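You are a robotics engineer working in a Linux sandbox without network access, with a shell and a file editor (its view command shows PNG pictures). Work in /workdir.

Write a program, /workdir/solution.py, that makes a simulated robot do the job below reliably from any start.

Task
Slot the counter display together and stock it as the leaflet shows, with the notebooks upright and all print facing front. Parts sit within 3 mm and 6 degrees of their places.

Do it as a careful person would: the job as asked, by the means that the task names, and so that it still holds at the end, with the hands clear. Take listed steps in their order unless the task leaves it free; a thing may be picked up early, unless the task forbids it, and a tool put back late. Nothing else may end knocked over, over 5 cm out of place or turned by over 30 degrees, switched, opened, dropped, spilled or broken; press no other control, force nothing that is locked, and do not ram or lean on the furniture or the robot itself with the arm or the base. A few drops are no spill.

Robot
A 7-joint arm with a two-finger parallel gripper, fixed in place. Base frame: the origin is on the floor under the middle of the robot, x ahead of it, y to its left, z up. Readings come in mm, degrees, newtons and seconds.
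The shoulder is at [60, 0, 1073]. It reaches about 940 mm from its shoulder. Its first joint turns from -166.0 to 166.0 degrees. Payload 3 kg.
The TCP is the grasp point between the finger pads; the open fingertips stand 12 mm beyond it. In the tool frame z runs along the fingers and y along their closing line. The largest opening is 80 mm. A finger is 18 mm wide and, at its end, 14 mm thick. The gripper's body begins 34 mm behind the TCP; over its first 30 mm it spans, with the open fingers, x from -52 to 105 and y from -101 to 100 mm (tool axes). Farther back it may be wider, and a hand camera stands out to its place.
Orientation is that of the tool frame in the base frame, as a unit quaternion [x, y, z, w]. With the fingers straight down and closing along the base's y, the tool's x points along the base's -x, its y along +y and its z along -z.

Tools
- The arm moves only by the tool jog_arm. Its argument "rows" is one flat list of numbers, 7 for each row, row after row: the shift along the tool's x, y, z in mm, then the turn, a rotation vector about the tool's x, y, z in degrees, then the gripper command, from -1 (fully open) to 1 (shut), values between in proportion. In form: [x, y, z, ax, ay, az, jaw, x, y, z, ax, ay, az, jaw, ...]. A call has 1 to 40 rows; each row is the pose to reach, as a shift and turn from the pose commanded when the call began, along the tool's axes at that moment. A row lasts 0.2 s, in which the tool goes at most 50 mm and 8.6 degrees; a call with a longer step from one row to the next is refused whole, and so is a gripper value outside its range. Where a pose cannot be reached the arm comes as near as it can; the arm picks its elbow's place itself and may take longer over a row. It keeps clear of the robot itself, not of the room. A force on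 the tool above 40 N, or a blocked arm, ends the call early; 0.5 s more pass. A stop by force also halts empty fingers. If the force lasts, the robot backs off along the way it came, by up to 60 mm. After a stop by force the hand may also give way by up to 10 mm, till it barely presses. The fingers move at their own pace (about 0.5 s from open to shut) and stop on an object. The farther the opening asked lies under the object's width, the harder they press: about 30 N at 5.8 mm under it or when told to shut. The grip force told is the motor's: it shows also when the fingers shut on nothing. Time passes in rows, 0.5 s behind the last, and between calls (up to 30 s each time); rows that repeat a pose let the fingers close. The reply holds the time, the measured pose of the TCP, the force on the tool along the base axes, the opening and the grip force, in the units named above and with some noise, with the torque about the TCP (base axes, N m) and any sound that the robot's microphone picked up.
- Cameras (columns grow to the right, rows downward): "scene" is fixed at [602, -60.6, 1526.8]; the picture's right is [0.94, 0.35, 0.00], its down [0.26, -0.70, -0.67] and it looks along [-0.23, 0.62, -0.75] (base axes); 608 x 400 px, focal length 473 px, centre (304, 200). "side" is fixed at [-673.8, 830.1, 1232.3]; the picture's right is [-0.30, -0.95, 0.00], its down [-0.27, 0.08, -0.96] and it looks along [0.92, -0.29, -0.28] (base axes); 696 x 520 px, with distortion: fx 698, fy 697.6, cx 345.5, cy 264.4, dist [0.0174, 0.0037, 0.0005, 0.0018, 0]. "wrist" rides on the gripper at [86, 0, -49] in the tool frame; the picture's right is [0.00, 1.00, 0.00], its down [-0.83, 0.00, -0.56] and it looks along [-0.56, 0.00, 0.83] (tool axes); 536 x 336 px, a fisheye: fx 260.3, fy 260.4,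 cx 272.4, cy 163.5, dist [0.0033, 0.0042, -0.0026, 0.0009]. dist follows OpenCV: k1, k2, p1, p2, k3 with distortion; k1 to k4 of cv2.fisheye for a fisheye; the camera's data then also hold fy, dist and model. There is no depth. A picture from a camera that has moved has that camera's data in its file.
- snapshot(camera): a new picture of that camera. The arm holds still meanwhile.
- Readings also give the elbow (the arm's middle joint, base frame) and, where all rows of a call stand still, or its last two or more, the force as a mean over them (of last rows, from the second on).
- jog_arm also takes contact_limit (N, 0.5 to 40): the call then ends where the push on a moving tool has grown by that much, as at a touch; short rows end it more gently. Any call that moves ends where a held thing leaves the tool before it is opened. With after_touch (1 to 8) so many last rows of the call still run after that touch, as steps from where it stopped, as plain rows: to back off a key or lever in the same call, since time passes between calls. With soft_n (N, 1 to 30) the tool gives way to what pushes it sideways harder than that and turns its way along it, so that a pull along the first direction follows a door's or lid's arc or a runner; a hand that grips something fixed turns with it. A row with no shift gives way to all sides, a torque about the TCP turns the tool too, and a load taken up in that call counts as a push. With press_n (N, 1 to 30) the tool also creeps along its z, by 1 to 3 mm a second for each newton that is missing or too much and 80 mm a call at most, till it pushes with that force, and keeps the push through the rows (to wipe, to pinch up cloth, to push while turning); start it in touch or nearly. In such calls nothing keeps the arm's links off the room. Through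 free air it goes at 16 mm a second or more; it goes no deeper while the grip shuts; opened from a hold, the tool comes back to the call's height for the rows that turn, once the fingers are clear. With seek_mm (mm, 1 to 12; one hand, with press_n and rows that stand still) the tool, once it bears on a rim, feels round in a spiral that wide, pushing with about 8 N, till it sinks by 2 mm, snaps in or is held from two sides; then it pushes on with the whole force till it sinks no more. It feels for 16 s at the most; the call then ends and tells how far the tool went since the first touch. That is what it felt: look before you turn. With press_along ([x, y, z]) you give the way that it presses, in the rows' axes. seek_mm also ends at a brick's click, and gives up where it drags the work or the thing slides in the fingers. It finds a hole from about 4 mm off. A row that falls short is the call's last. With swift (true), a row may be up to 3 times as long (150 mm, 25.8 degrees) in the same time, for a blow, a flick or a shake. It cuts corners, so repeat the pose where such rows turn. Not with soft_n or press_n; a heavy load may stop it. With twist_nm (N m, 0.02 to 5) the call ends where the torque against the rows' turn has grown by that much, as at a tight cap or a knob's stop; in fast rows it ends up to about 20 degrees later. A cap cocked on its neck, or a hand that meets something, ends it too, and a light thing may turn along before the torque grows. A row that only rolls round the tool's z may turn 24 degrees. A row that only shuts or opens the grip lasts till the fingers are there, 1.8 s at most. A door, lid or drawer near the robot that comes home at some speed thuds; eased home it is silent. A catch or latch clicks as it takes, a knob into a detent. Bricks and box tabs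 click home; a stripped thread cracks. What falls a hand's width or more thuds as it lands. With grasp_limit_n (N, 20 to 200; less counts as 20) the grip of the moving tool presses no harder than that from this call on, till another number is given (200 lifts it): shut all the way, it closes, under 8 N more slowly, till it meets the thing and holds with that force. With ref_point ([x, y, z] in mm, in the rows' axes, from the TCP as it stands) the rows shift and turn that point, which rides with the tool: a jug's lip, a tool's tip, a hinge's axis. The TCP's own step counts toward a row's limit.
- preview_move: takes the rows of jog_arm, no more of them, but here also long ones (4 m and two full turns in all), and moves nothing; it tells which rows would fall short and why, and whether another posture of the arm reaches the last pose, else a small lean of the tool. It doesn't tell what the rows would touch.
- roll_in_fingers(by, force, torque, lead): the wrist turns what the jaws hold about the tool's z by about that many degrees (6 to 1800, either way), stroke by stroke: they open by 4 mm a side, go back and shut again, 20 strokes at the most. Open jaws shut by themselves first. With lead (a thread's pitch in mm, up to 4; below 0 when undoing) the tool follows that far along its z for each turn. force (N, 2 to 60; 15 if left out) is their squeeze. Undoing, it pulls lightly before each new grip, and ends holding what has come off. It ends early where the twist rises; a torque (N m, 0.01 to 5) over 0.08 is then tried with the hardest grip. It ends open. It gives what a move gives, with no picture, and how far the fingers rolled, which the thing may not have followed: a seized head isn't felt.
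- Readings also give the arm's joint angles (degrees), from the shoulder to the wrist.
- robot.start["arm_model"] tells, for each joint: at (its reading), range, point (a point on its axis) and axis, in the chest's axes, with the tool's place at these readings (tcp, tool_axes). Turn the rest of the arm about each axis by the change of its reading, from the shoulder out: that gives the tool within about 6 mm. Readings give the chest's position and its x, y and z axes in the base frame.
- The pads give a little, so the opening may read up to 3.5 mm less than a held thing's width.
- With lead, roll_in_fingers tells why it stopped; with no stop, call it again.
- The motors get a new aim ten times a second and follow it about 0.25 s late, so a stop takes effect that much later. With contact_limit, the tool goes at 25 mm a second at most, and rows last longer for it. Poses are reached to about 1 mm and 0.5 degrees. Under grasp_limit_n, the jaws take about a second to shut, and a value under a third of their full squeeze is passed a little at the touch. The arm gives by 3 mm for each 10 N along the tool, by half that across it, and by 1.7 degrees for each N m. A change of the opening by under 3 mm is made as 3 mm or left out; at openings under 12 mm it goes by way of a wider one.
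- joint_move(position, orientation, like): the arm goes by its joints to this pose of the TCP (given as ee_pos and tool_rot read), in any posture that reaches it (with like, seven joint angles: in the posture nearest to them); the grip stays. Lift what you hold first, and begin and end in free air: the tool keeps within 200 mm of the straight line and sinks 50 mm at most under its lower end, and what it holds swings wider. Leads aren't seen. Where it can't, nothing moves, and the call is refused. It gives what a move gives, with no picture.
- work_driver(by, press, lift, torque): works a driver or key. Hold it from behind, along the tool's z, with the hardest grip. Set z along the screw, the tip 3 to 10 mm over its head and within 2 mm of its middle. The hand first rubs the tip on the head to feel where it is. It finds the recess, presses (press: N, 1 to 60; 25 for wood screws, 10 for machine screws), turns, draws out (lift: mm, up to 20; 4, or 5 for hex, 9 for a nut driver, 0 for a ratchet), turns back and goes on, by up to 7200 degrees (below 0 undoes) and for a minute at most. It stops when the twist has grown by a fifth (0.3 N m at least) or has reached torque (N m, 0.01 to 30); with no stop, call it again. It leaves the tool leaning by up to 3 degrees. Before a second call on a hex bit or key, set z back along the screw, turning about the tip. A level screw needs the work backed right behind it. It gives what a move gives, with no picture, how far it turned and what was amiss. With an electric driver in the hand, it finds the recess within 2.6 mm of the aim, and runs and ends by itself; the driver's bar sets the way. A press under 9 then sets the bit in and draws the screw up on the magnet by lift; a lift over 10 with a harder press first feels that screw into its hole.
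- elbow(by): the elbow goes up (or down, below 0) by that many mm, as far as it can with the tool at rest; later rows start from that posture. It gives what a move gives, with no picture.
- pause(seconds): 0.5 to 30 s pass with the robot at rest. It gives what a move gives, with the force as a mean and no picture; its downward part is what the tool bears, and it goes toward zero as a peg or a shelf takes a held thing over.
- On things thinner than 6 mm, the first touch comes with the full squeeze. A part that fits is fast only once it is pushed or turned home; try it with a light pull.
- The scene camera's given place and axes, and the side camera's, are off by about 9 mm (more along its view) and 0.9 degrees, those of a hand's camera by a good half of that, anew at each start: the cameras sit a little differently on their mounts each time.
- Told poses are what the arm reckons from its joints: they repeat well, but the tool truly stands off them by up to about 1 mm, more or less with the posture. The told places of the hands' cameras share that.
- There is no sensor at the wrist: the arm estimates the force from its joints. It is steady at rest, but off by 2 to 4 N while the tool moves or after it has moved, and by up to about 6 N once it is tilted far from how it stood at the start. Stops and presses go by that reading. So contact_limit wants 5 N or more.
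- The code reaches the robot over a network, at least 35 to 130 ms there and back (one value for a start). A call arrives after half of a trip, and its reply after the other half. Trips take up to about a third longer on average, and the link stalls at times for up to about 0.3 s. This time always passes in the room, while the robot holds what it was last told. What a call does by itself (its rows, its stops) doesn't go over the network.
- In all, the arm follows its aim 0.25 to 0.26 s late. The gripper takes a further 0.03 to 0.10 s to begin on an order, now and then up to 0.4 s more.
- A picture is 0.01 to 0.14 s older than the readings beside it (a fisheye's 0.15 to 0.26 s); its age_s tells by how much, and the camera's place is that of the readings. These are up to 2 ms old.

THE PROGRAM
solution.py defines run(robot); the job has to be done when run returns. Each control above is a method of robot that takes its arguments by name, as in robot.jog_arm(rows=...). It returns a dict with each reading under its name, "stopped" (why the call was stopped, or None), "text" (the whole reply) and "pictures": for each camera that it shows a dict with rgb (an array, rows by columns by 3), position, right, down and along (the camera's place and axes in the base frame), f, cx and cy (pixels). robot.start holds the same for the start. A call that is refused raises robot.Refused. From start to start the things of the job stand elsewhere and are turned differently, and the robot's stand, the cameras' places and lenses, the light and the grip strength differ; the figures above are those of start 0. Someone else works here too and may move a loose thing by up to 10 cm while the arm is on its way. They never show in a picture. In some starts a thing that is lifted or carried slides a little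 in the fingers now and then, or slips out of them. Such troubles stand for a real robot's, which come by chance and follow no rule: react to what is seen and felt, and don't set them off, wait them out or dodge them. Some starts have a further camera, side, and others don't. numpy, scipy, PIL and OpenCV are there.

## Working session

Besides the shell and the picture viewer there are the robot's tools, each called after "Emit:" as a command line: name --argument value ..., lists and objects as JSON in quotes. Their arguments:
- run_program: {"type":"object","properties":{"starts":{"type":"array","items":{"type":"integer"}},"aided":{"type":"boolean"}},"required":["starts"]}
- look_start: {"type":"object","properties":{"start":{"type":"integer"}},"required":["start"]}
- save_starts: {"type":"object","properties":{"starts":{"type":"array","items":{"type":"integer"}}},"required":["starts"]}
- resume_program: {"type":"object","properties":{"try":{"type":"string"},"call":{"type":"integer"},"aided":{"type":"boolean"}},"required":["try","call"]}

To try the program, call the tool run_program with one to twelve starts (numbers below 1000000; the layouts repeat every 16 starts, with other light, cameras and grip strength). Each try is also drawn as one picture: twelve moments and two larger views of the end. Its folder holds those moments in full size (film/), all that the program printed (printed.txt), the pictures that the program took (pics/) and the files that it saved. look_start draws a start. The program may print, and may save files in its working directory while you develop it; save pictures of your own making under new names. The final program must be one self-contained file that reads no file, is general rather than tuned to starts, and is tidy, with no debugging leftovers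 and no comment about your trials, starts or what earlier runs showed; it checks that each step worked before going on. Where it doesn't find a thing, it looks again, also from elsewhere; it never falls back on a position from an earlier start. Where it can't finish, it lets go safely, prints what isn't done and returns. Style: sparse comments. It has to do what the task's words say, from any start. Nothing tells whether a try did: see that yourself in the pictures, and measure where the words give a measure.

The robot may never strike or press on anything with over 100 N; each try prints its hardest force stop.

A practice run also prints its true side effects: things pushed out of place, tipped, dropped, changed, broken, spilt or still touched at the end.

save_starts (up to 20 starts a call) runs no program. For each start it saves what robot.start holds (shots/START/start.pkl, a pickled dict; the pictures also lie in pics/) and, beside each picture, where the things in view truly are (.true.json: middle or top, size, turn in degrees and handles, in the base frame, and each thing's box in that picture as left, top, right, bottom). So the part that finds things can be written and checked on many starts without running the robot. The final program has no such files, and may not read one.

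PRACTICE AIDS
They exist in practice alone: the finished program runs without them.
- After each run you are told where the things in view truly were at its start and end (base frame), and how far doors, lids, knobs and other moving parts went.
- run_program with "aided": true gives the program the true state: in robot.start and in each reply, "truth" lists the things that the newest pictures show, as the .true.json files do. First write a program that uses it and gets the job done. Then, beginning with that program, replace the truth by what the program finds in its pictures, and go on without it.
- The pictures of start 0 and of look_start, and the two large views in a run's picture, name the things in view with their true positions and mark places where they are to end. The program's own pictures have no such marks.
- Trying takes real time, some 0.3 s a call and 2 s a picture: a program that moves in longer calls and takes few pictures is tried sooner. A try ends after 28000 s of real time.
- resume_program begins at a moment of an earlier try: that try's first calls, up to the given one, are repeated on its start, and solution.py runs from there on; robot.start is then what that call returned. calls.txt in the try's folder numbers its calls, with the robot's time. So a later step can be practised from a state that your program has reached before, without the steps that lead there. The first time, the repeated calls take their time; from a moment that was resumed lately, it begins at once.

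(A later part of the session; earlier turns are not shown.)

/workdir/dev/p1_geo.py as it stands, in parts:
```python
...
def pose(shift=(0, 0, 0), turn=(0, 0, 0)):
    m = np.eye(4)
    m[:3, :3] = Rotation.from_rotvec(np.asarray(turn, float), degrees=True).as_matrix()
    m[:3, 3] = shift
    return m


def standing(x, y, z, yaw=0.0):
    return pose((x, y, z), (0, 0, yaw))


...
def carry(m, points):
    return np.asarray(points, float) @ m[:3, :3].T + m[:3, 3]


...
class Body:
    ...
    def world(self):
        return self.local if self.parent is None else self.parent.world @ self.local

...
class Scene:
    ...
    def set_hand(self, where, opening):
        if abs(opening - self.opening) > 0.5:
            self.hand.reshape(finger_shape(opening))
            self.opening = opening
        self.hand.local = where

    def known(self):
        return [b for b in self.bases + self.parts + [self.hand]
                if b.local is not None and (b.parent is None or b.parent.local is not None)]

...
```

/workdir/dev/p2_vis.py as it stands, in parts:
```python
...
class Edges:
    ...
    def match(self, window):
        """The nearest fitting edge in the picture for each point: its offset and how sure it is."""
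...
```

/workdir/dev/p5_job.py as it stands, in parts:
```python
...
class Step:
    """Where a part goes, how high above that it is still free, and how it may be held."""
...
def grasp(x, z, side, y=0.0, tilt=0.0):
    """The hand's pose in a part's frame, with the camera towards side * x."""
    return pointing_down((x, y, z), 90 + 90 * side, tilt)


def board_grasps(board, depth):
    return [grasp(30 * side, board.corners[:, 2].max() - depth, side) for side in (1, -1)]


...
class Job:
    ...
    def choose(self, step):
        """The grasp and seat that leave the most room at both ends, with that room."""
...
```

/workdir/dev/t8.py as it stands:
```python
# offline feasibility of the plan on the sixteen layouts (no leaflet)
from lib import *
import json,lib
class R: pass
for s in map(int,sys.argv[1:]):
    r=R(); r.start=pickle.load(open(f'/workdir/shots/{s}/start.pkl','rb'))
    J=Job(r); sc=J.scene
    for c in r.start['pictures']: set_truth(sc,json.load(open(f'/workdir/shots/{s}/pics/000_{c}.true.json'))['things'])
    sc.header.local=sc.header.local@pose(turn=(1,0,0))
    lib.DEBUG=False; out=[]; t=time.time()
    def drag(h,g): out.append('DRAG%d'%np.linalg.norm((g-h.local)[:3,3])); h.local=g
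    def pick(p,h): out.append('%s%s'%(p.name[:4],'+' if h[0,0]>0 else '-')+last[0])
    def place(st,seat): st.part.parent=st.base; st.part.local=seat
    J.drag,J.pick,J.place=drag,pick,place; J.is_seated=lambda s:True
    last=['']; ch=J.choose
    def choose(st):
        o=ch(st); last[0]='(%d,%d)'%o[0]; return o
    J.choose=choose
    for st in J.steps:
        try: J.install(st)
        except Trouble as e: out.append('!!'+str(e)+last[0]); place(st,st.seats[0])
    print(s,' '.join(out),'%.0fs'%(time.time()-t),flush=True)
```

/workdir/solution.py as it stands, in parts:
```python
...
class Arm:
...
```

```bash
cd /workdir/dev; cat p5_job.py
```

```text
# ---------------------------------------------------------------- the job

CLEAR = TABLE + 285
FLAT = (5, 5, 0, 0, 0, 3)
IN_PLANE = np.array([1, 0, 1, 0, 1, 0])


class Step:
    """Where a part goes, how high above that it is still free, and how it may be held."""

    def __init__(self, part, base, seat, entry, grasps, play=(0.8, 0.45), turnable=False):
        self.part, self.base, self.entry, self.grasps, self.play = part, base, entry, grasps, play
        self.seats = [seat] + [seat @ standing(0, 0, 0, 180)] * turnable

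    def seat_for(self, part):
        return min(self.seats, key=lambda seat: np.linalg.norm(twist(inverse(seat) @ part.local)[3:]))


def grasp(x, z, side, y=0.0, tilt=0.0):
    """The hand's pose in a part's frame, with the camera towards side * x."""
    return pointing_down((x, y, z), 90 + 90 * side, tilt)


def board_grasps(board, depth):
    return [grasp(30 * side, board.corners[:, 2].max() - depth, side) for side in (1, -1)]


def leaflet_steps(scene):
    plinth, steps = scene.plinth, []
    for side, x in zip(scene.sides, (-SLOT_X, SLOT_X)):
        steps.append(Step(side, plinth, standing(x, SLOT_Y, 8, 90), 14, [grasp(20, 100, s) for s in (1, -1)]))
    for board, y, entry in zip(scene.boards, (-PITCH, 0, PITCH), (68, 94, 104)):
        steps.append(Step(board, plinth, standing(0, SLOT_Y + y, PLINTH_TOP), entry, board_grasps(board, 11),
                          (0.9, 0.9), turnable=True))
    steps.append(Step(scene.divider, plinth, standing(0, SLOT_Y, 42, 90), 80, [grasp(15, 95, s) for s in (1, -1)], (0.9, 0.9)))
    books = {book.name.split()[0]: book for book in scene.notebooks}
    for colour, x, row in (("green", 45, 0), ("red", -45, 0), ("blue", -45, 1), ("black", 45, 1)):
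        seat = standing(x, SLOT_Y + PITCH * (row - 0.5), (PLINTH_TOP, 52)[row])
        steps.append(Step(books[colour], plinth, seat, (116, 98)[row], [grasp(2, (107, 114)[row], s) for s in (1, -1)], (1.5, 1.2)))
    steps.append(Step(scene.header, plinth, standing(0, HOLE_Y, 2), 20,
                      [grasp(40 * s, 226, s, -POST_Y) for s in (1, -1)], (1.5, 1.5)))
    return steps


class Job:
    def __init__(self, robot):
        self.robot, self.arm, self.scene = robot, Arm(robot), Scene()
        self.steps = leaflet_steps(self.scene)
        self.homes = {part: (part.parent, part.local.copy()) for part in self.scene.parts}
        self.dragged, self.held, self.done = {}, None, []

    # ------------------------------------------------------------ looking

    def overview(self, azimuth, r=520):
        self.rise()
        self.arm.move(pointing_down(polar(azimuth, r, max(TABLE + 390, self.height())), azimuth, -10))
        return self.arm.look()

    def survey(self):
        scene, fixed = self.scene, self.robot.start["pictures"]["scene"]
        eye, along = np.array(fixed["position"]), np.array(fixed["along"])
        middle = bearing(eye + along * (TABLE - eye[2]) / along[2])
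        self.arm.grip(80)
        views = [self.overview(middle + turn) for turn in (30, 0, -30)]
        further = [(middle + turn, r) for turn, r in ((-60, 520), (60, 520), (15, 620), (-15, 420), (95, 520), (-95, 520))]
        for base in scene.bases:
            while not find(scene, views[-4:], base, calibrated=base is not scene.plinth):
                if further:
                    azimuth, r = further.pop(0)
                    views.append(self.overview(np.clip(azimuth, -150, 150), r))
                elif base is scene.leaflet:
                    break
                else:
                    raise Trouble(f"the {base.name} was not found")
            if base is scene.plinth:
                views = self.calibrate(views)
            note("found", base.name, twist(base.local)[[0, 1, 5]] if base.local is not None else None)  #D

    def calibrate(self, views):
        """Finds how the camera sits on the hand from pictures of the plinth taken all round."""
        scene, arm, plinth = self.scene, self.arm, self.scene.plinth
        centre, shots = plinth.world[:3, 3], []
        for turn, back, z in ((-85, 40, 310), (0, 0, 400), (85, 40, 310), (175, -20, 310)):
            yaw = bearing(centre) + turn
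            arm.move(pulled_in(pointing_down(carry(standing(*centre, yaw), (-back, 0, z)), yaw, -8)))
            shots.append(arm.look())
        if not find(scene, shots, plinth, calibrated=False):
            raise Trouble("the plinth was lost from sight")
        freedom = {plinth: (8, 8, 0, 0, 0, 2), arm.lens: (4, 4, 4, 0.6, 0.6, 0.6)}
        sets, spread = refine(scene, shots, freedom, (6, 4, 3, 2, 1, 0.7))
        arm.mount = arm.mount @ pose(np.mean([twist(inverse(v.read @ arm.mount) @ v.told)[:3] for v in shots], 0))
        note("lens", twist(arm.lens.local), spread[1], [e.support() for e in sets])  #D
        return views

    def track(self, view, base, span=10):
        """Updates a standing thing's pose from a view; tells whether it was seen there."""
        before = base.local
        for reach in (0, span):
            if reach:
                search(self.scene, view, base, (reach, reach, 0, 0, 0, reach / 2))
            (edges,), _ = refine(self.scene, [view], {base: FLAT})
            note("track", base.name, twist(inverse(before) @ base.local)[[0, 1, 5]], edges.support(), len(edges.uv))  #D
            if edges.support() > 0.58:
                return True
            base.local = before
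        return False

    def locate(self, base):
        """Checks from above where a thing stands, and looks for it if it has been moved."""
        view = self.arm.look()
        if self.track(view, base) or find(self.scene, [view], base):
            return
        centre = base.world[:3, 3]
        for turn, r in ((0, -90), (10, -150), (-10, -30)):
            if find(self.scene, [self.overview(bearing(centre) + turn, min(radius(centre) + r, 660))], base):
                return
        raise Trouble(f"the {base.name} was not found")

    def inspect(self, view, part, spans=None):
        """Fits a standing part's own pose; gives the share of its edges that were seen."""
        before = part.local
        pivot = (0, 0, 10)
        if spans is not None:
            search(self.scene, view, part, spans, pivot)
        (edges,), _ = refine(self.scene, [view], {part: (1.5, 0.4, 1, 2, 0.5, 0.3)}, (3, 1.5, 1), {part: pivot})
        note("inspect", part.name, twist(inverse(before) @ part.local), edges.support(), len(edges.uv))  #D
        return edges.support()

    def check_hold(self, view):
        """Measures how the held part sits in the fingers; gives how far it has slid."""
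        part, scene = self.held, self.scene
        if not 2 < self.arm.opening < 10:
            raise Trouble(f"the {part.name} is not in the fingers")
        scene.set_hand(view.hand, view.opening)
        before, pivot = part.local, carry(inverse(part.local), (0, 0, 0))
        (edges,), _ = refine(scene, [view], {part: (3, 1, 3, 0.4, 2, 0.4)}, (3, 1.5, 1), {part: pivot})
        slid = twist(pose(-pivot) @ inverse(before) @ part.local @ pose(pivot))
        note("hold", slid, edges.support(), self.arm.opening)  #D
        part.local = before
        refine(scene, [view], {part: (0, 1, 0, 0.3, 0, 0.3)}, (2, 1, 0.7), {part: pivot})
        return slid

    # ------------------------------------------------------------ ways

    def cloud(self, without=None):
        things = [b for b in self.scene.known() if b is not without and not b.within(self.scene.hand)]
        points = np.vstack([carry(b.world, b.skin) for b in things] + [np.zeros((0, 3))])
        return points[points[:, 2] > TABLE + 15]

    def load(self):
        return self.held and (self.held, self.held.local)

    def height(self, load=None):
        """The hand's height for travelling above everything."""
        load = load or self.load()
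        if not load:
            return CLEAR + 50
        hang = carry(load[1], load[0].corners)[:, 2].max()
        return max(CLEAR + 50, hang + (TABLE + 205 if load[0] is self.scene.header else CLEAR))

    def rise(self):
        here = self.arm.pose
        if here[2, 3] < self.height() - 15:
            way, gap = way_out(here, self.height(), self.cloud(), self.load())
            self.arm.move(*(way[1:] or [pulled_in(shifted(here, z=self.height() - here[2, 3]))]), step=30)

    def approach(self, base, goal):
        """Travels over the things, checks where base stands and comes down to goal, given in its frame."""
        self.rise()
        for _ in range(3):
            planned = base.world @ goal
            way, gap = way_out(planned, self.height(), self.cloud(), self.load())
            self.arm.move(way[-1] if len(way) > 1 else pulled_in(shifted(planned, z=self.height() - planned[2, 3])))
            self.locate(base)
            if np.linalg.norm((base.world @ goal - planned)[:3, 3]) < 12:
                break
        way, gap = way_out(base.world @ goal, self.height(), self.cloud(), self.load())
        note("way", len(way), gap)  #D
        if gap < 1:
            raise Trouble(f"no clear way to the {base.name}")
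        self.arm.move(*way[::-1], step=25)

    def lift_for(self, part):
        """How far a part must be raised to be free of where it stands."""
        if part.parent is self.scene.plinth:
            return next(s.entry for s in self.steps if s.part is part) + 8
        return 42 if part is self.scene.header else 25

    def opening_for(self, part):
        return 18 if part in self.scene.notebooks else 13

    def above(self, part, hold):
        """The hand's pose, in the part's frame, with the fingertips just clear of its top."""
        return shifted(hold, z=part.corners[:, 2].max() - hold[2, 3] + 19)

    def pick_clearance(self, part, hold):
        cloud, hand, load = self.cloud(part), part.world @ hold, (part, inverse(hold))
        clear, lifted = part.world @ self.above(part, hold), shifted(hand, z=self.lift_for(part))
        gap = way_clearance([hand, clear, lifted], cloud)
        if gap > -20:
            gap = min(gap, way_out(clear, self.height(), cloud)[1], way_out(lifted, self.height(load), cloud, load)[1])
        return gap

    def place_clearance(self, step, seat, hold):
        cloud, hand, load = self.cloud(step.part), step.base.world @ seat @ hold, (step.part, inverse(hold))
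        hover = shifted(hand, z=step.entry + 12)
        gap = way_clearance([hand, hover], cloud)
        return min(gap, way_out(hover, self.height(load), cloud, load)[1]) if gap > -20 else gap

    def choose(self, step):
        """The grasp and seat that leave the most room at both ends, with that room."""
        options = []
        for rank, hold in enumerate(step.grasps):
            pick = self.pick_clearance(step.part, hold)
            for seat in step.seats:
                gaps = pick, self.place_clearance(step, seat, hold)
                options.append((min(*gaps, 9) + 0.01 * min(gaps[1], 9) - 0.5 * rank, gaps, hold, seat))
            if max(o[0] for o in options) > 9 - 0.5 * (rank + 1):
                break
        note("choose", step.part.name, [o[1] for o in options])  #D
        return max(options, key=lambda o: o[0])[1:]

    # ------------------------------------------------------------ handling

    def pick(self, part, hold):
        arm, base = self.arm, part.parent
        arm.grip(self.opening_for(part) + 6 * (base is not self.scene.plinth))
        self.approach(base, part.local @ self.above(part, hold))
        view = arm.look()
        if not self.track(view, base, 5):
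            raise Trouble(f"the {base.name} is not where it was")
        stood = part.local
        if self.inspect(view, part) < 0.4:
            part.local = stood
            raise Trouble(f"the {part.name} is not where it was")
        lean = twist(inverse(stood) @ part.local)
        part.local = stood @ pose(lean[:3] * (1, 1, 0), lean[3:] * (1, 0, 0))
        arm.move(part.world @ self.above(part, hold), step=10)
        if not arm.feel(part.world @ hold):
            raise Trouble(f"the fingers met something at the {part.name}")
        arm.grip(0)
        if not 2 < arm.opening < 10:
            arm.grip(self.opening_for(part))
            raise Trouble(f"the {part.name} was missed")
        lift, taken = self.lift_for(part), twist(inverse(part.world) @ arm.pose @ inverse(hold))
        note("taken", taken, arm.reading["grasp_force"], arm.reading["joint angles"])  #D
        part.parent, part.local = self.scene.hand, inverse(pose(taken[:3] * IN_PLANE[:3], taken[3:] * IN_PLANE[3:]) @ hold)
        self.held = part
        arm.move(shifted(arm.pose, z=lift), step=8)
        self.check_hold(arm.look())

    def settle(self, goal, foot, tolerance):
        """Comes down onto goal until the held part's foot is where it should be."""
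        for _ in range(5):
            self.arm.move(shifted(goal, z=3), goal, step=3)
            error = carry(self.arm.pose, foot) - carry(goal, foot)
            note("settle", error @ goal[:3, :3], twist(inverse(goal) @ self.arm.pose)[3:])  #D
            if np.abs(error @ goal[:3, 1]) < tolerance and np.linalg.norm(error[:2]) < 0.5:
                break

    def insert(self, step, seat):
        """Lowers the held part onto its seat, feeling round where it sticks; tells whether it got there."""
        arm, part = self.arm, self.held
        frame = step.base.world @ seat
        goal = frame @ inverse(part.local)
        tries = [(0, 1), (0, -1), (1, 0), (-1, 0), (0, 2), (0, -2), (2, 0), (-2, 0), (1, 1), (-1, -1), (1, -1), (-1, 1)]
        centre = offset = np.zeros(2)
        left, lowest = list(tries), np.inf
        while True:
            aim = shifted(goal, *frame[:3, :2] @ offset)
            if arm.pose[2, 3] - goal[2, 3] > 30 and lowest == np.inf and step.entry > 40:
                pass
            arm.feel(shifted(aim, z=-4))
            short = arm.pose[2, 3] - goal[2, 3]
            note("insert", offset, short, twist(inverse(goal) @ arm.pose), arm.reading["wrist_force"])  #D
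            if not 2 < arm.opening < 10:
                raise Trouble(f"the {part.name} is not in the fingers")
            if short < (7 if part is self.scene.header else 2.5):
                return True
            if short < lowest - 3:
                centre, left, lowest = offset, list(tries), short
            if not left:
                return False
            offset = centre + np.multiply(left.pop(0), step.play)
            arm.move(shifted(arm.pose, z=3), step=3)
            self.settle(shifted(shifted(goal, *frame[:3, :2] @ offset), z=short + 2.5), part.local[:3, 3], 0.25)

    def place(self, step, seat):
        arm, part, base = self.arm, self.held, step.base
        self.approach(base, shifted(seat, z=step.entry + 12) @ inverse(part.local))
        for _ in range(3):
            for look in range(3):
                view = arm.look()
                if not self.track(view, base, 5):
                    raise Trouble(f"the {base.name} is not where it was")
                self.check_hold(view)
                goal = shifted(base.world @ seat, z=step.entry + 3) @ inverse(part.local)
                error = carry(view.hand, part.local[:3, 3]) - carry(goal, part.local[:3, 3])
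                note("hover", error @ goal[:3, :3])  #D
                if look and abs(error @ goal[:3, 1]) < step.play[1] / 3:
                    break
                self.settle(goal, part.local[:3, 3], step.play[1] / 3)
                if look or step.play[1] > 0.5 and np.linalg.norm(error[:2]) < 2:
                    break
            if self.insert(step, seat):
                return self.release(base, seat)
            arm.move(shifted(base.world @ seat, z=step.entry + 12) @ inverse(part.local), step=6)
        raise Trouble(f"the {part.name} does not go in")

    def release(self, base, seat):
        arm, part = self.arm, self.held
        hold = inverse(part.local)
        arm.grip(self.opening_for(part))
        part.parent, part.local, self.held = base, seat, None
        arm.move(shifted(arm.pose, z=self.above(part, hold)[2, 3] - hold[2, 3] + 6), step=8)

    def look_at(self, part):
        """Takes a picture of a standing part's face from nearby."""
        arm, cloud, here = self.arm, self.cloud(), self.arm.pose
        front = -part.world[:3, 1]
        ways = [[here, shifted(here, z=up), shifted(here, *(side * 55 * front + (0, 0, up)))]
                for up in (25, 60, 100) for side in (1, -1)]
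        way = next((w for w in ways if way_clearance(w, cloud, enough=8) > 8), None)
        if way:
            arm.move(*way[1:], step=25)
        else:
            self.rise()
        return arm.look()

    def is_seated(self, step):
        part = step.part
        view, seat = self.look_at(part), part.local
        seen = self.track(view, step.base, 5) and self.inspect(view, part) > 0.45
        off = twist(inverse(step.seat_for(part)) @ part.local)
        return seen and np.abs(off[:3]).max() < 2.5 and np.abs(off[3:]).max() < 4

    def drag(self, holder, goal):
        """Slides a holder over the table by its front rails."""
        arm, cloud = self.arm, self.cloud()
        holds = [grasp(0, 23, side, -90) for side in (1, -1)]
        hold = max(holds, key=lambda h: min(way_clearance([m @ h, m @ shifted(h, z=40)], cloud) for m in (holder.world, goal)))
        arm.grip(36)
        self.approach(holder, shifted(hold, z=40))
        if not self.track(arm.look(), holder, 5):
            raise Trouble(f"the {holder.name} is not where it was")
        arm.move(holder.world @ shifted(hold, z=20), step=10)
        if not arm.feel(holder.world @ hold):
            raise Trouble(f"the fingers met something at the {holder.name}")
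        arm.grip(0)
        try:
            if not 16 < arm.opening < 23:
                raise Trouble(f"the {holder.name} was missed")
            self.dragged.setdefault(holder, holder.local)
            offset = inverse(holder.world) @ arm.pose
            arm.feel(goal @ offset, force=20)
            moved = arm.pose @ inverse(offset)
            holder.local = standing(*moved[:2, 3], TABLE, heading(moved))
        finally:
            arm.grip(36)
        arm.move(shifted(arm.pose, z=40), step=10)

    def bring_near(self, step):
        """Draws a part's holder towards the robot until the part can be taken."""
        scene, holder = self.scene, step.part.parent
        start = holder.local
        others = np.vstack([carry(b.world, b.skin) for b in scene.known() if not (b.within(holder) or b is scene.hand)])
        others = others[others[:, 2] < TABLE + 140] * (1, 1, 0)
        for distance, turn in itertools.product(range(25, 146, 20), (0, 25, -25, 50, -50)):
            a = np.radians(bearing(start[:3, 3]) + turn)
            goal = shifted(start, -distance * np.cos(a), -distance * np.sin(a))
            passes = [start + (goal - start) * share for share in (0.3, 0.6, 1)]
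            if min(box_distance(carry(inverse(m), others) * (1, 1, 0), (-112, -110, -1), (112, 110, 1)) for m in passes) < 6:
                continue
            holder.local = shifted(goal, 5 * np.cos(a), 5 * np.sin(a))
            free = min(self.choose(step)[0]) > 2
            holder.local = start
            if free:
                note("drag", distance, turn)  #D
                return self.drag(holder, goal)
        raise Trouble(f"the {step.part.name} cannot be reached")

    def transfer(self, step):
        gaps, hold, seat = self.choose(step)
        if gaps[0] < 2 and step.part.parent is not self.scene.plinth:
            self.bring_near(step)
            gaps, hold, seat = self.choose(step)
        if min(gaps) < 1:
            raise Trouble(f"there is no room to move the {step.part.name}")
        self.pick(step.part, hold)
        self.place(step, seat)
        if not self.is_seated(step):
            raise Trouble(f"the {step.part.name} is not seated")

    def bring_forward(self, board):
        """Moves the board from under the header's sign to the front groove, holding it aslant by an end."""
        grasps = [grasp(end * x, 89, -end, tilt=tilt) for x, tilt in ((85, 32), (90, 38)) for end in (1, -1)]
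        self.transfer(Step(board, board.parent, standing(0, -90, 8), 16, grasps))

    def install(self, step):
        scene, part = self.scene, step.part
        note("=====", part.name, self.arm.reading["t"])  #D
        if part is scene.boards[2] and part.parent is scene.board_holder and part.local[1, 3] > 0:
            self.bring_forward(part)
        self.transfer(step)
        self.done.append(part)

    def put_holders_back(self):
        for holder, where in self.dragged.items():
            if np.linalg.norm((holder.local - where)[:3, 3]) > 20:
                self.drag(holder, where)

    def run(self):
        try:
            self.survey()
            for step in self.steps:
                self.install(step)
            self.put_holders_back()
        except Trouble as trouble:
            print("Stopped:", trouble)
        self.rise()
        for step in self.steps:
            if step.part not in self.done:
                print("Not done:", step.part.name)


def run(robot):
    Job(robot).run()
```

```bash
cd /workdir/dev; cat o1.txt o2.txt; ls /workdir /workdir/runs /workdir/tmp; cat /workdir/solution.py | head -80
```

```text
0 side+(12,8) side+(12,7) !!the low cross board cannot be reached(-2,10) !!the medium cross board cannot be reached(-3,12) !!the tall cross board cannot be reached(-28,16) divi+(2,16) gree+(13,12) red +(13,10) blue+(13,19) blac+(13,17) DRAG65 head+(13,7) 21s
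1 side+(12,7) side+(12,7) !!the low cross board cannot be reached(-3,10) !!the medium cross board cannot be reached(-3,12) !!the tall cross board cannot be reached(-28,16) divi+(2,16) gree+(13,12) red +(13,10) blue+(13,19) blac+(13,17) head+(13,7) 30s
2 side+(12,7) side+(12,7) !!the low cross board cannot be reached(-3,10) !!the medium cross board cannot be reached(-3,12) !!the tall cross board cannot be reached(-28,16) divi+(2,16) gree+(13,12) red +(13,10) blue+(13,19) blac+(13,17) DRAG44 head+(13,7) 13s
3 side+(12,7) side+(12,7) !!the low cross board cannot be reached(-2,10) !!the medium cross board cannot be reached(-3,12) !!the tall cross board cannot be reached(-28,16) divi+(2,16) gree-(13,12) DRAG45 red +(13,10) blue+(13,19) blac-(9,16) DRAG85 head-(13,7) 35s
4 side+(12,8) side+(12,7) !!the low cross board cannot be reached(-3,10) !!the medium cross board cannot be reached(-3,12) !!the tall cross board cannot be reached(-28,16) divi+(2,16) gree+(13,12) red +(13,10) blue+(13,19) blac+(13,17) head+(13,7) 28s
5 side+(12,7) side+(12,7) !!the low cross board cannot be reached(-2,10) !!the medium cross board cannot be reached(-3,12) !!the tall cross board cannot be reached(-28,16) divi+(2,16) gree+(13,12) red +(13,10) blue+(13,19) blac+(13,17) head+(13,7) 38s
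6 side+(12,6) side+(12,8) !!the low cross board cannot be reached(-3,10) !!the medium cross board cannot be reached(-3,12) !!the tall cross board cannot be reached(-28,16) divi+(2,16) gree+(13,12) red +(13,10) blue+(13,19) blac+(13,17) DRAG84 head+(13,7) 25s
7 side+(12,8) side+(12,7) !!the low cross board cannot be reached(-2,10) !!the medium cross board cannot be reached(-3,12) !!the tall cross board cannot be reached(-28,16) divi+(2,16) gree+(13,12) red +(13,10) blue+(13,19) blac+(13,17) head+(13,7) 31s
8 side+(12,8) side+(12,8) !!the low cross board cannot be reached(-3,2) !!the medium cross board cannot be reached(-3,12) !!the tall cross board cannot be reached(-28,16) divi+(2,16) gree+(13,12) red +(13,10) blue+(13,19) blac+(13,17) head+(13,7) 27s
9 side+(12,8) side+(12,7) !!the low cross board cannot be reached(-3,10) !!the medium cross board cannot be reached(-3,12) !!the tall cross board cannot be reached(-28,16) divi+(2,16) gree+(13,12) red +(13,10) blue+(13,19) blac+(13,17) head+(13,7) 29s
10 side+(12,7) side+(12,7) !!the low cross board cannot be reached(-3,10) !!the medium cross board cannot be reached(-3,12) !!the tall cross board cannot be reached(-28,16) divi+(2,16) gree+(13,12) red +(13,10) blue+(13,19) blac+(13,17) head+(13,7) 26s
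11 side+(12,8) side+(12,8) !!the low cross board cannot be reached(-3,10) !!the medium cross board cannot be reached(-3,12) !!the tall cross board cannot be reached(-28,16) divi+(2,16) gree+(13,12) DRAG45 red +(13,10) blue+(13,19) blac+(13,17) DRAG24 head+(13,7) 27s
12 side+(12,7) !!there is no room to move the side board(12,-21) !!the low cross board cannot be reached(-3,10) !!the medium cross board cannot be reached(-3,12) !!the tall cross board cannot be reached(-28,16) divi+(2,16) gree+(13,12) red +(13,10) blue+(13,19) blac+(13,14) head+(13,7) 17s
13 side+(12,7) side+(12,7) !!the low cross board cannot be reached(-3,10) !!the medium cross board cannot be reached(-3,12) !!the tall cross board cannot be reached(-28,16) divi+(2,16) gree+(13,12) red +(13,10) blue+(13,19) blac+(13,17) DRAG24 head+(13,7) 28s
14 side+(12,8) side+(12,8) !!the low cross board cannot be reached(-3,10) !!the medium cross board cannot be reached(-3,12) !!the tall cross board cannot be reached(-28,16) divi+(2,16) gree+(13,12) red +(13,10) blue+(13,19) blac+(13,17) head+(13,7) 34s
15 side+(12,8) side+(12,8) !!the low cross board cannot be reached(-3,10) !!the medium cross board cannot be reached(-3,12) !!the tall cross board cannot be reached(-28,16) divi+(2,16) gree+(13,12) red +(13,10) blue+(13,19) blac+(13,17) DRAG64 head+(13,7) 36s
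/workdir:
dev
pics
runs
shots
solution.py
start0
tmp

/workdir/runs:
002_start6
003_start6
004_start14
005_start1
006_start10
006_start4
006_start5
006_start7
006_start8
006_start9
007_start1000
007_start1001
007_start1002
007_start1004
007_start1005
007_start1006
007_start2017
007_start2020

/workdir/tmp:
a.png
b.png
b.py
base.py
c.py
cam.py
d.py
geo.py
h14.npy
ls.py
m_scene0.png
m_scene1.png
m_side0.png
m_side1.png
m_wrist0.png
m_wrist1.png
mont.py
show.py
import numpy as np, cv2, pickle
from scipy.spatial.transform import Rotation as Rot

def rz(a):
    a=np.radians(a); c,s=np.cos(a),np.sin(a)
    return np.array([[c,-s,0],[s,c,0],[0,0,1.]])
def ry(a):
    a=np.radians(a); c,s=np.cos(a),np.sin(a)
    return np.array([[c,0,s],[0,1.,0],[-s,0,c]])
def rx(a):
    a=np.radians(a); c,s=np.cos(a),np.sin(a)
    return np.array([[1.,0,0],[0,c,-s],[0,s,c]])
DOWN=np.diag([-1.,1,-1])
def tool(yaw,pitch=0): 
    return rz(yaw)@ry(-pitch)@DOWN
class Arm:
    def __init__(s,robot):
        s.r=robot; s.last=robot.start; s.jaw=-1.; s.log=[]
        s.p=np.array(s.last['ee_pos'],float); s.R=Rot.from_quat(s.last['tool_rot']).as_matrix()
    def pose(s):
        return np.array(s.last['ee_pos'],float),Rot.from_quat(s.last['tool_rot']).as_matrix()
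    def go(s,p,R=None,jaw=None,v=45,w=8,hold=1,**kw):
        p=np.array(p,float); R=s.R if R is None else R
        if jaw is not None: s.jaw=jaw
        d=s.R.T@(p-s.p); a=np.degrees(Rot.from_matrix(s.R.T@R).as_rotvec())
        n=int(max(1,np.ceil(np.linalg.norm(d)/v),np.ceil(np.linalg.norm(a)/w)))
        rows=[]
        for i in list(range(1,n+1))+[n]*hold:
            rows+=list(d*i/n)+list(a*i/n)+[s.jaw]
        s.last=s.r.jog_arm(rows=[float(x) for x in rows],**kw)
        if s.last['stopped'] or np.linalg.norm(s.pose()[0]-p)>4:
            print('STOP',s.last['text']); s.p,s.R=s.pose()
        else: s.p,s.R=p,R
        return s.last
    def snap(s,cam='wrist',tag=''):
        r=s.r.snapshot(camera=cam)
        s.log.append(dict(tag=tag,cam=cam,pic=r['pictures'][cam],p=r.get('ee_pos',s.last['ee_pos']),q=r.get('tool_rot',s.last['tool_rot']),cp=s.p,cR=s.R,j=r.get('joint angles'),truth=r.get('truth'),opening=r.get('opening')))
        return r
    def view(s,target,dist,yaw,pitch,tag=''):
        R=tool(yaw,pitch)
        along=R@np.array([-0.56,0,0.83]); along/=np.linalg.norm(along)
        p=np.array(target)-dist*along-R@np.array([86,0,-49.])
        s.go(p,R); m,Rm=s.pose()
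        print(tag,'cmd',np.round(p,1),'err',np.round(m-p,2),np.round(np.degrees(Rot.from_matrix(R.T@Rm).as_rotvec()),2),s.last['joint angles'],s.last['wrist_force'],list(s.last['pictures']))
        return s.snap(tag=tag)
    def save(s): pickle.dump(s.log,open('log.pkl','wb'))

def ori(yaw,pitch=0,roll=0): return rz(yaw)@rx(roll)@ry(-pitch)@DOWN
class Arm2(Arm):
    def __init__(s,robot):
        Arm.__init__(s,robot); s.a=np.zeros(3); s.R=ori(0)
    def to(s,p=None,a=None,mm=None,v=45,w=8,hold=1,**kw):
        p=s.p if p is None else np.array(p,float); a=s.a if a is None else np.r_[a,0,0][:3].astype(float)
        if mm is not None: s.jaw=1-mm/40
        s.p,s.R=s.pose()
        n=int(max(1,np.ceil(np.linalg.norm(p-s.p)/v),np.ceil(np.linalg.norm(a-s.a)/w)))
        way=[(s.p+(p-s.p)*i/n,s.a+(a-s.a)*i/n) for i in list(range(1,n+1))+[n]*hold]
        m=20 if np.linalg.norm(a-s.a)>150 else 40
        for k in range(0,len(way),m):
            rows=[]
            for q,b in way[k:k+m]:
                rows+=list(s.R.T@(q-s.p))+list(np.degrees(Rot.from_matrix(s.R.T@ori(*b)).as_rotvec()))+[s.jaw]
            s.last=s.r.jog_arm(rows=[float(x) for x in rows],**kw)
            if s.last['stopped'] or 'out of reach' in s.last['text']:
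                print('STOP',s.last['t'],repr(s.last['stopped']),s.last['ee_pos'],s.last['opening'],[l for l in s.last['text'].split(chr(10)) if 'reach' in l or 'sound' in l or 'hear' in l]); s.p,s.R=s.pose(); s.a=np.array(b); return s.last
            s.a=b; s.p,s.R=s.pose()
        s.p=p
        return s.last
    def say(s,tag):
        L=s.last; print(tag,np.round(s.pose()[0]-s.p,1),'F',L['wrist_force'],'open',L['opening'],L['grasp_force'],L['joint angles'])
def run(robot):
    a=Arm2(robot)
    T={}; H={}
    def upd(r,tag,skip=None):
        for t in r['truth']['things'] if isinstance(r['truth'],dict) else r['truth']:
            c=np.array(t['centre']); ks=[k for k in T if k[0]==t['name']]
            if not ks or (tag=='start' and min(np.linalg.norm(T[k][0]-c) for k in ks)>5): T[(t['name'],len(ks))]=(c,t['yaw']); continue
            if skip and t['name']==skip[0] and c[2]>T[skip][0][2]+30:
                p,R=a.pose(); o=R.T@(c-p); H.setdefault(skip,o)
                if np.linalg.norm(o-H[skip])>2 or t['tilt']>1: print('   SLID',tag,t['name'],np.round(H[skip],1),np.round(o,1),t['tilt'],'open',a.last['opening'])
```

View /workdir/start0/pics/000_scene.png

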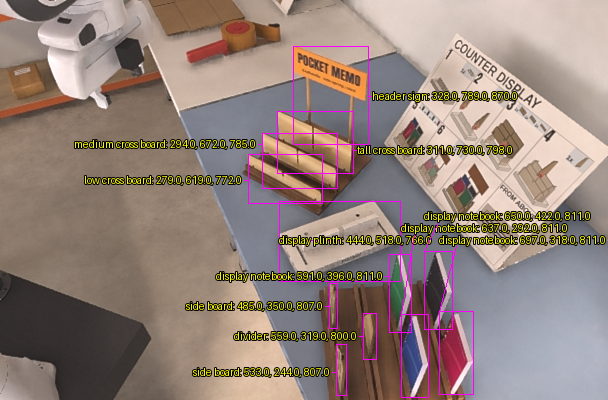

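```bash
cd /workdir; sed -n 80,200p solution.py; cat runs/007_start1005/printed.txt | head -60; ls runs/007_start1005
```

```text
                if np.linalg.norm(o-H[skip])>2 or t['tilt']>1: print('   SLID',tag,t['name'],np.round(H[skip],1),np.round(o,1),t['tilt'],'open',a.last['opening'])
                H[skip]=o; continue
            k=min(ks,key=lambda k:np.linalg.norm(T[k][0]-c))
            if np.linalg.norm(T[k][0]-c)>2.5: print('   MOVED',tag,'t',a.last['t'],k,T[k],'->',c,t['yaw'],t['tilt'],t['size'])
            T[k]=(c,t['yaw'])
    upd(robot.start,'start')
    az=lambda c:np.degrees(np.arctan2(c[1],c[0]-60))
    def near(y,c): return y+180*np.round((az(c)+45-y)/180)
    def ov(c,tag):
        z=az(c); r=np.hypot(c[0]-60,c[1])-90
        a.to([60+r*np.cos(np.radians(z)),r*np.sin(np.radians(z)),1110],[z,-10]); upd(a.snap('wrist',tag),tag)
    a.to(np.r_[a.p[:2],1110])
    P=('display plinth',0)
    ov(T[('medium cross board',0)][0],'ovB'); ov(T[('divider',0)][0],'ovK'); ov(T[P][0],'ovP')
    books=sorted([k for k in T if k[0]=='display notebook'],key=lambda k:np.hypot(*T[k][0][:2]))[:2]
    for k,gx,gz in [(('side board',0),20,856),(('low cross board',0),0,792),(('medium cross board',0),0,814),(('divider',0),15,846),(books[0],0,866)]:
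        c,y=T[k]; yaw=near(y,c); 
        a.to(np.r_[c[:2],1120],yaw,mm=24); upd(a.snap('wrist','above'),'above')
        c,y=T[k]; yaw=near(y,c); g=np.r_[c[:2],gz]+rz(y)@[gx,0,0]
        a.to(np.r_[g[:2],1120],yaw)
        a.to(g+[0,0,120]); upd(a.snap('wrist','pre'),'pre')
        if np.linalg.norm(T[k][0]-c)>2.5: continue
        a.to(g+[0,0,30],v=20); a.to(g+[0,0,26])
        if a.to(g,v=10,contact_limit=8)['stopped']: break
        a.to(mm=0,hold=3); upd(a.snap('wrist','grip'),'grip')
        if a.to(g+[0,0,40],v=10)['stopped']: break
        upd(a.snap('wrist','lift'),'lift',k)
        if a.to(np.r_[g[:2],1120])['stopped']: break
        c=T[P][0]
        if a.to(np.r_[c[:2],1120],near(T[P][1],c))['stopped']: break
        if a.to(np.r_[c[:2],960])['stopped']: break
        upd(a.snap('wrist','hover'),'hover',k)
        if a.to(np.r_[c[:2],1120])['stopped']: break
        if a.to(np.r_[g[:2],1120],yaw)['stopped']: break
        if a.to(g+[0,0,40])['stopped']: break
        upd(a.snap('wrist','back'),'back',k); a.to(g+[0,0,22])
        if a.to(g,v=5,contact_limit=10)['stopped']: break
        a.to(mm=24,hold=3); a.to(np.r_[g[:2],1120])
    upd(a.snap('scene','end'),'end')
    print('end',k,a.last['grasp_force'])
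    a.save()
   MOVED above t 152.2 ('divider', 0) (array([616., 246., 801.]), -14.0) -> [616. 243. 801.] -14.0 3 [60.0, 4.0, 105.0]
   MOVED lift t 162.3 ('display notebook', 1) (array([575., 318., 812.]), -14.0) -> [574. 318. 834.] -14.0 0 [81.0, 10.0, 127.0]
STOP 167.8 'stopped in row 4: the held thing left the tool; the commanded pose is now the measured one' [373.1, 469.0, 966.6] 0.0 ['heard: thud']
   MOVED end t 167.8 ('display notebook', 1) (array([574., 318., 834.]), -14.0) -> [279. 399. 753.] -55.0 101 [81.0, 10.0, 127.0]
end ('display notebook', 1) 17.3
calls.txt
film
film.png
log.pkl
pics
printed.txt
solution.py
```

```bash
cd /workdir/dev; df -h /workdir | tail -1; ls ../runs/007_start1005/pics | head -8; python - <<'E'
import re
s=open('p5_job.py').read()
s=s.replace("""    for board, y, entry in zip(scene.boards, (-PITCH, 0, PITCH), (68, 94, 104)):
        steps.append(Step(board, plinth, standing(0, SLOT_Y + y, PLINTH_TOP), entry, board_grasps(board, 11),""","""    for board, y, entry, depth in zip(scene.boards, (-PITCH, 0, PITCH), (68, 94, 104), (5.5, 5.5, 10)):
        steps.append(Step(board, plinth, standing(0, SLOT_Y + y, PLINTH_TOP), entry, board_grasps(board, depth),""")
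s=s.replace("[grasp(15, 95, s) for s in (1, -1)]","[grasp(15, 96, s) for s in (1, -1)]")
s=s.replace("""        grasps = [grasp(end * x, 89, -end, tilt=tilt) for x, tilt in ((85, 32), (90, 38)) for end in (1, -1)]""","""        grasps = [grasp(end * x, 86, side * end, tilt=side * tilt)
                  for x, tilt in ((85, 32), (88, 40)) for side in (1, -1) for end in (1, -1)]""")
s=s.replace("""            if arm.pose[2, 3] - goal[2, 3] > 30 and lowest == np.inf and step.entry > 40:
                pass
""","")
s=s.replace("if gaps[0] < 2 and","if gaps[0] < 1.5 and").replace("free = min(self.choose(step)[0]) > 2","free = min(self.choose(step)[0]) > 1.5")
open('p5_job.py','w').write(s)
E
(python t8.py 0 1 2 3 4 5 6 7 > o1.txt &  python t8.py 8 9 10 11 12 13 14 15 > o2.txt; wait); cat o1.txt o2.txt
```

```text
/dev/vda        252G  2.0G   80G   3% /
000_scene.json
000_scene.png
000_side.json
000_side.png
000_wrist.json
000_wrist.png
003_wrist.json
003_wrist.png
0 side+(12,8) side+(12,7) low -(3,11) medi+(2,12) DRAG25 tall+(7,16) tall+(13,16) divi+(3,16) gree+(13,12) red +(13,10) blue+(13,19) blac+(13,17) DRAG44 head+(13,7) 8s
1 side+(12,7) side+(12,7) low +(2,11) medi+(2,12) tall+(4,16) tall+(13,16) divi+(3,16) gree+(13,12) red +(13,10) blue+(13,19) blac+(13,17) head+(13,7) 3s
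2 side+(12,7) side+(12,7) low +(2,11) medi+(2,12) DRAG25 tall+(1,6) tall+(13,16) divi+(3,16) gree+(13,12) red +(13,10) blue+(13,19) blac+(13,17) DRAG25 head+(13,7) 7s
3 side+(12,7) side+(12,7) low -(3,11) medi+(2,12) DRAG44 tall+(7,16) tall+(13,16) divi+(3,16) gree-(13,12) DRAG45 red +(13,10) blue+(13,19) blac-(9,16) DRAG25 head-(13,7) 12s
4 side+(12,8) side+(12,7) low +(2,11) medi+(2,12) tall+(4,16) tall+(13,16) divi+(3,16) gree+(13,12) red +(13,10) blue+(13,19) blac+(13,17) head+(13,7) 3s
5 side+(12,7) side+(12,7) low -(3,11) medi+(2,12) tall+(7,16) tall+(13,16) divi+(3,16) gree+(13,12) red +(13,10) blue+(13,19) blac+(13,17) head+(13,7) 4s
6 side+(12,6) side+(12,8) low +(2,11) medi+(2,12) tall-(4,16) tall+(13,16) divi+(3,16) gree+(13,12) red +(13,10) blue+(13,19) blac+(13,17) DRAG84 head+(13,7) 6s
7 side+(12,8) side+(12,7) low +(2,11) medi+(2,12) tall+(4,16) tall+(13,16) divi+(3,16) gree+(13,12) red +(13,10) blue+(13,19) blac+(13,17) head+(13,7) 4s
8 side+(12,8) side+(12,8) low +(2,2) medi+(2,12) tall+(4,16) tall+(13,16) divi+(3,16) gree+(13,12) red +(13,10) blue+(13,19) blac+(13,17) head+(13,7) 4s
9 side+(12,8) side+(12,7) low +(2,11) medi+(2,12) tall+(4,16) tall+(13,16) divi+(3,16) gree+(13,12) red +(13,10) blue+(13,19) blac+(13,17) head+(13,7) 3s
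10 side+(12,7) side+(12,7) low +(2,11) medi+(2,12) tall+(4,7) tall+(13,16) divi+(3,16) gree+(13,12) red +(13,10) blue+(13,19) blac+(13,17) head+(13,7) 3s
11 side+(12,8) side+(12,8) low +(2,11) medi+(2,12) tall+(4,16) tall+(13,16) divi+(3,16) gree+(13,12) DRAG45 red +(13,10) blue+(13,19) blac+(13,17) DRAG24 head+(13,7) 5s
12 side+(12,7) !!there is no room to move the side board(12,-21) low +(2,11) medi+(2,12) tall+(1,16) tall+(13,15) divi+(3,16) gree+(13,12) red +(13,10) blue+(13,19) blac+(13,14) head+(13,7) 3s
13 side+(12,7) side+(12,7) low +(2,11) medi+(2,12) tall+(3,16) tall+(13,16) divi+(3,16) gree+(13,12) red +(13,10) blue+(13,19) blac+(13,17) DRAG24 head+(13,7) 4s
14 side+(12,8) side+(12,8) low +(2,11) medi+(2,12) tall+(4,16) tall+(13,16) divi+(3,16) gree+(13,12) red +(13,10) blue+(13,19) blac+(13,17) head+(13,7) 4s
15 side+(12,8) side+(12,8) low +(2,11) medi+(2,12) tall+(4,16) tall+(13,16) divi+(3,16) gree+(13,12) red +(13,10) blue+(13,19) blac+(13,17) DRAG64 head+(13,7) 5s
```

```bash
cd /workdir/dev; cat > hooks.txt <<'E'


# ================================================================ dev hooks
import pickle, time


def fmt(a):
    if isinstance(a, str) or a is None: return str(a)
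    if isinstance(a, (float, np.floating)): return '%.2f' % a
    if isinstance(a, (list, tuple, np.ndarray)): return '[' + ' '.join(fmt(x) for x in a) + ']'
    return str(a)


NOTES, SHOTS, STATE = [], [], {}
LOUD = ("=====", "TRUTH", "trouble", "slide", "drag", "end", "stop!")


def note(*a):
    line = ' '.join(map(fmt, a))
    NOTES.append(line)
    if a[0] in LOUD and a[0] != "=====": print(STATE.get('part', ''), line)
    if a[0] == "=====": STATE['part'] = a[1]


TRUE_NAMES = {"plinth": "display plinth", "header": "header sign"}


def truth_check(job, truth):
    T = truth['things'] if isinstance(truth, dict) else truth
    out = []
    for b in job.scene.known():
        name = TRUE_NAMES.get(b.name, "display notebook" if "notebook" in b.name else b.name)
        mine = [t for t in T if t['name'] == name]
        if not mine or b.parent is job.scene.hand and job.scene.hand.local is None: continue
        mid = (b.corners.min(0) + b.corners.max(0)) / 2
        if "notebook" in b.name: mid[0] = 0
        c = carry(b.world, mid)
        t = min(mine, key=lambda t: np.linalg.norm(t['centre'] - c))
        d = (t['centre'] - c) @ b.world[:3, :3]
        if len(mine) < (4 if "notebook" in name else 2 if "side" in name else 1) and np.linalg.norm(d) > 40: continue
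        key = id(b)
        if np.linalg.norm(d - STATE.get(key, 0)) > 2.5:
            STATE[key] = d
            out.append('%s off %s tilt %s' % (b.name, fmt(d.round(1)), t.get('tilt')))
    if out: note("TRUTH", len(SHOTS) - 1, '; '.join(out))


class Spy:
    def __init__(self, robot):
        self._r, self.start, self.Refused, self.n = robot, robot.start, robot.Refused, 0

    def __getattr__(self, name):
        f = getattr(self._r, name)

        def call(**k):
            r = f(**k)
            self.n += 1
            self.last = r
            if 'heard' in r['text']: note("heard", self.n, [l for l in r['text'].split('\n') if 'heard' in l])
            return r
        return call


_look, _run = Arm.look, run


def look(self):
    view = _look(self)
    job, r = STATE['job'], self.robot.last
    job.scene.set_hand(view.hand, view.opening)
    bodies = job.scene.bases + job.scene.parts + [job.scene.hand]
    pic = dict(r['pictures']['wrist'])
    pic['rgb'] = cv2.imencode('.png', pic['rgb'])[1]
    SHOTS.append(dict(pic=pic, hand=view.hand, opening=view.opening, lens=self.lens.local, truth=r.get('truth'), call=self.robot.n,
                      state=[(bodies.index(b.parent) if b.parent else None, b.local) for b in bodies], reading={k: v for k, v in self.reading.items() if k not in ('pictures', 'truth', 'text')}))
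    note("look", len(SHOTS) - 1, "call", self.robot.n, "t", self.reading['t'], view.hand[:3, 3])
    if r.get('truth') and STATE.get('part'): truth_check(job, r['truth'])
    return view


Arm.look = look


def run(robot):
    job = STATE['job'] = Job(Spy(robot))
    t = time.time()
    try:
        job.run()
    finally:
        note("end", job.robot.n, "calls", len(SHOTS), "pictures", job.arm.reading['t'], "s; real", time.time() - t, "cpu", time.process_time())
        open('notes.txt', 'w').write('\n'.join(NOTES) + '\n')
        pickle.dump(SHOTS, open('shots.pkl', 'wb'))
E
cat > build.py <<'E'
import sys,os,re
D=os.path.dirname(os.path.abspath(__file__))
s=''.join(open(D+'/'+f).read() for f in sorted(os.listdir(D)) if re.match(r'p\d_.*\.py$',f))
if sys.argv[1:]==['final']:
    s=''.join(l for l in s.splitlines(True) if not l.rstrip().endswith('#D'))
else: s+=open(D+'/hooks.txt').read()
compile(s,'solution.py','exec')
open('/workdir/solution.py','w').write(s); print(len(s.splitlines()),'lines')
E
cp ../solution.py ../tmp/old_experiment.py; python build.py
```

```text
1300 lines
```

Emit:
run_program --starts '[1]' --aided true

```text
start 1: the program ran to its end; ended at 199 s after 109 calls; force stops 0; side effects: none; picture: runs/008_start1/film.png
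truly, at the start (base frame, mm): display plinth middle [445.0, 381.0, 766.0], turned 32.0 degrees; side board middle [495.0, 183.0, 807.0], turned -54.0 degrees; side board middle [563.0, 89.0, 807.0], turned -54.0 degrees; low cross board middle [119.0, 580.0, 772.0], turned -56.0 degrees; medium cross board middle [165.0, 611.0, 785.0], turned -56.0 degrees; tall cross board middle [215.0, 645.0, 798.0], turned -56.0 degrees; divider middle [573.0, 168.0, 800.0], turned -54.0 degrees; display notebook middle [708.0, 195.0, 811.0], turned -54.0 degrees; display notebook middle [589.0, 250.0, 811.0], turned -54.0 degrees; display notebook middle [655.0, 157.0, 811.0], turned -54.0 degrees; display notebook middle [642.0, 288.0, 811.0], turned -54.0 degrees; header sign middle [265.0, 679.0, 870.0], turned -56.0 degrees; board holder middle [194.0, 631.0, 760.0], turned -56.0 degrees
truly, at the end (base frame, mm): display plinth middle [445.0, 381.0, 766.0], turned 32.0 degrees; side board middle [378.0, 322.0, 807.0], turned 122.0 degrees; side board middle [530.0, 419.0, 807.0], turned 122.0 degrees; low cross board middle [462.0, 356.0, 786.0], turned 32.0 degrees; medium cross board middle [165.0, 611.0, 785.0], turned -56.0 degrees; tall cross board middle [214.0, 645.0, 798.0], turned -56.0 degrees; divider middle [573.0, 168.0, 800.0], turned -54.0 degrees; display notebook middle [708.0, 195.0, 811.0], turned -54.0 degrees; display notebook middle [589.0, 249.0, 811.0], turned -54.0 degrees; display notebook middle [655.0, 157.0, 811.0], turned -54.0 degrees; display notebook middle [641.0, 287.0, 811.0], turned -54.0 degrees; header sign middle [265.0, 679.0, 870.0], turned -56.0 degrees; book holder middle [602.0, 189.0, 752.0], turned -54.0 degrees; leaflet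 middle [625.0, 674.0, 873.0], turned -46.0 degrees
side board TRUTH 7 header off [-1.00 -2.90 0.00] tilt 1
side board TRUTH 11 leaflet off [-1.70 14.80 1.70] tilt 0
Stopped: the low cross board is not seated
Not done: low cross board
Not done: medium cross board
Not done: tall cross board
Not done: divider
Not done: green notebook
Not done: red notebook
Not done: blue notebook
Not done: black notebook
Not done: header
low cross board end 109 calls 27 pictures 199.30 s; real 246.28 cpu 16.17
```

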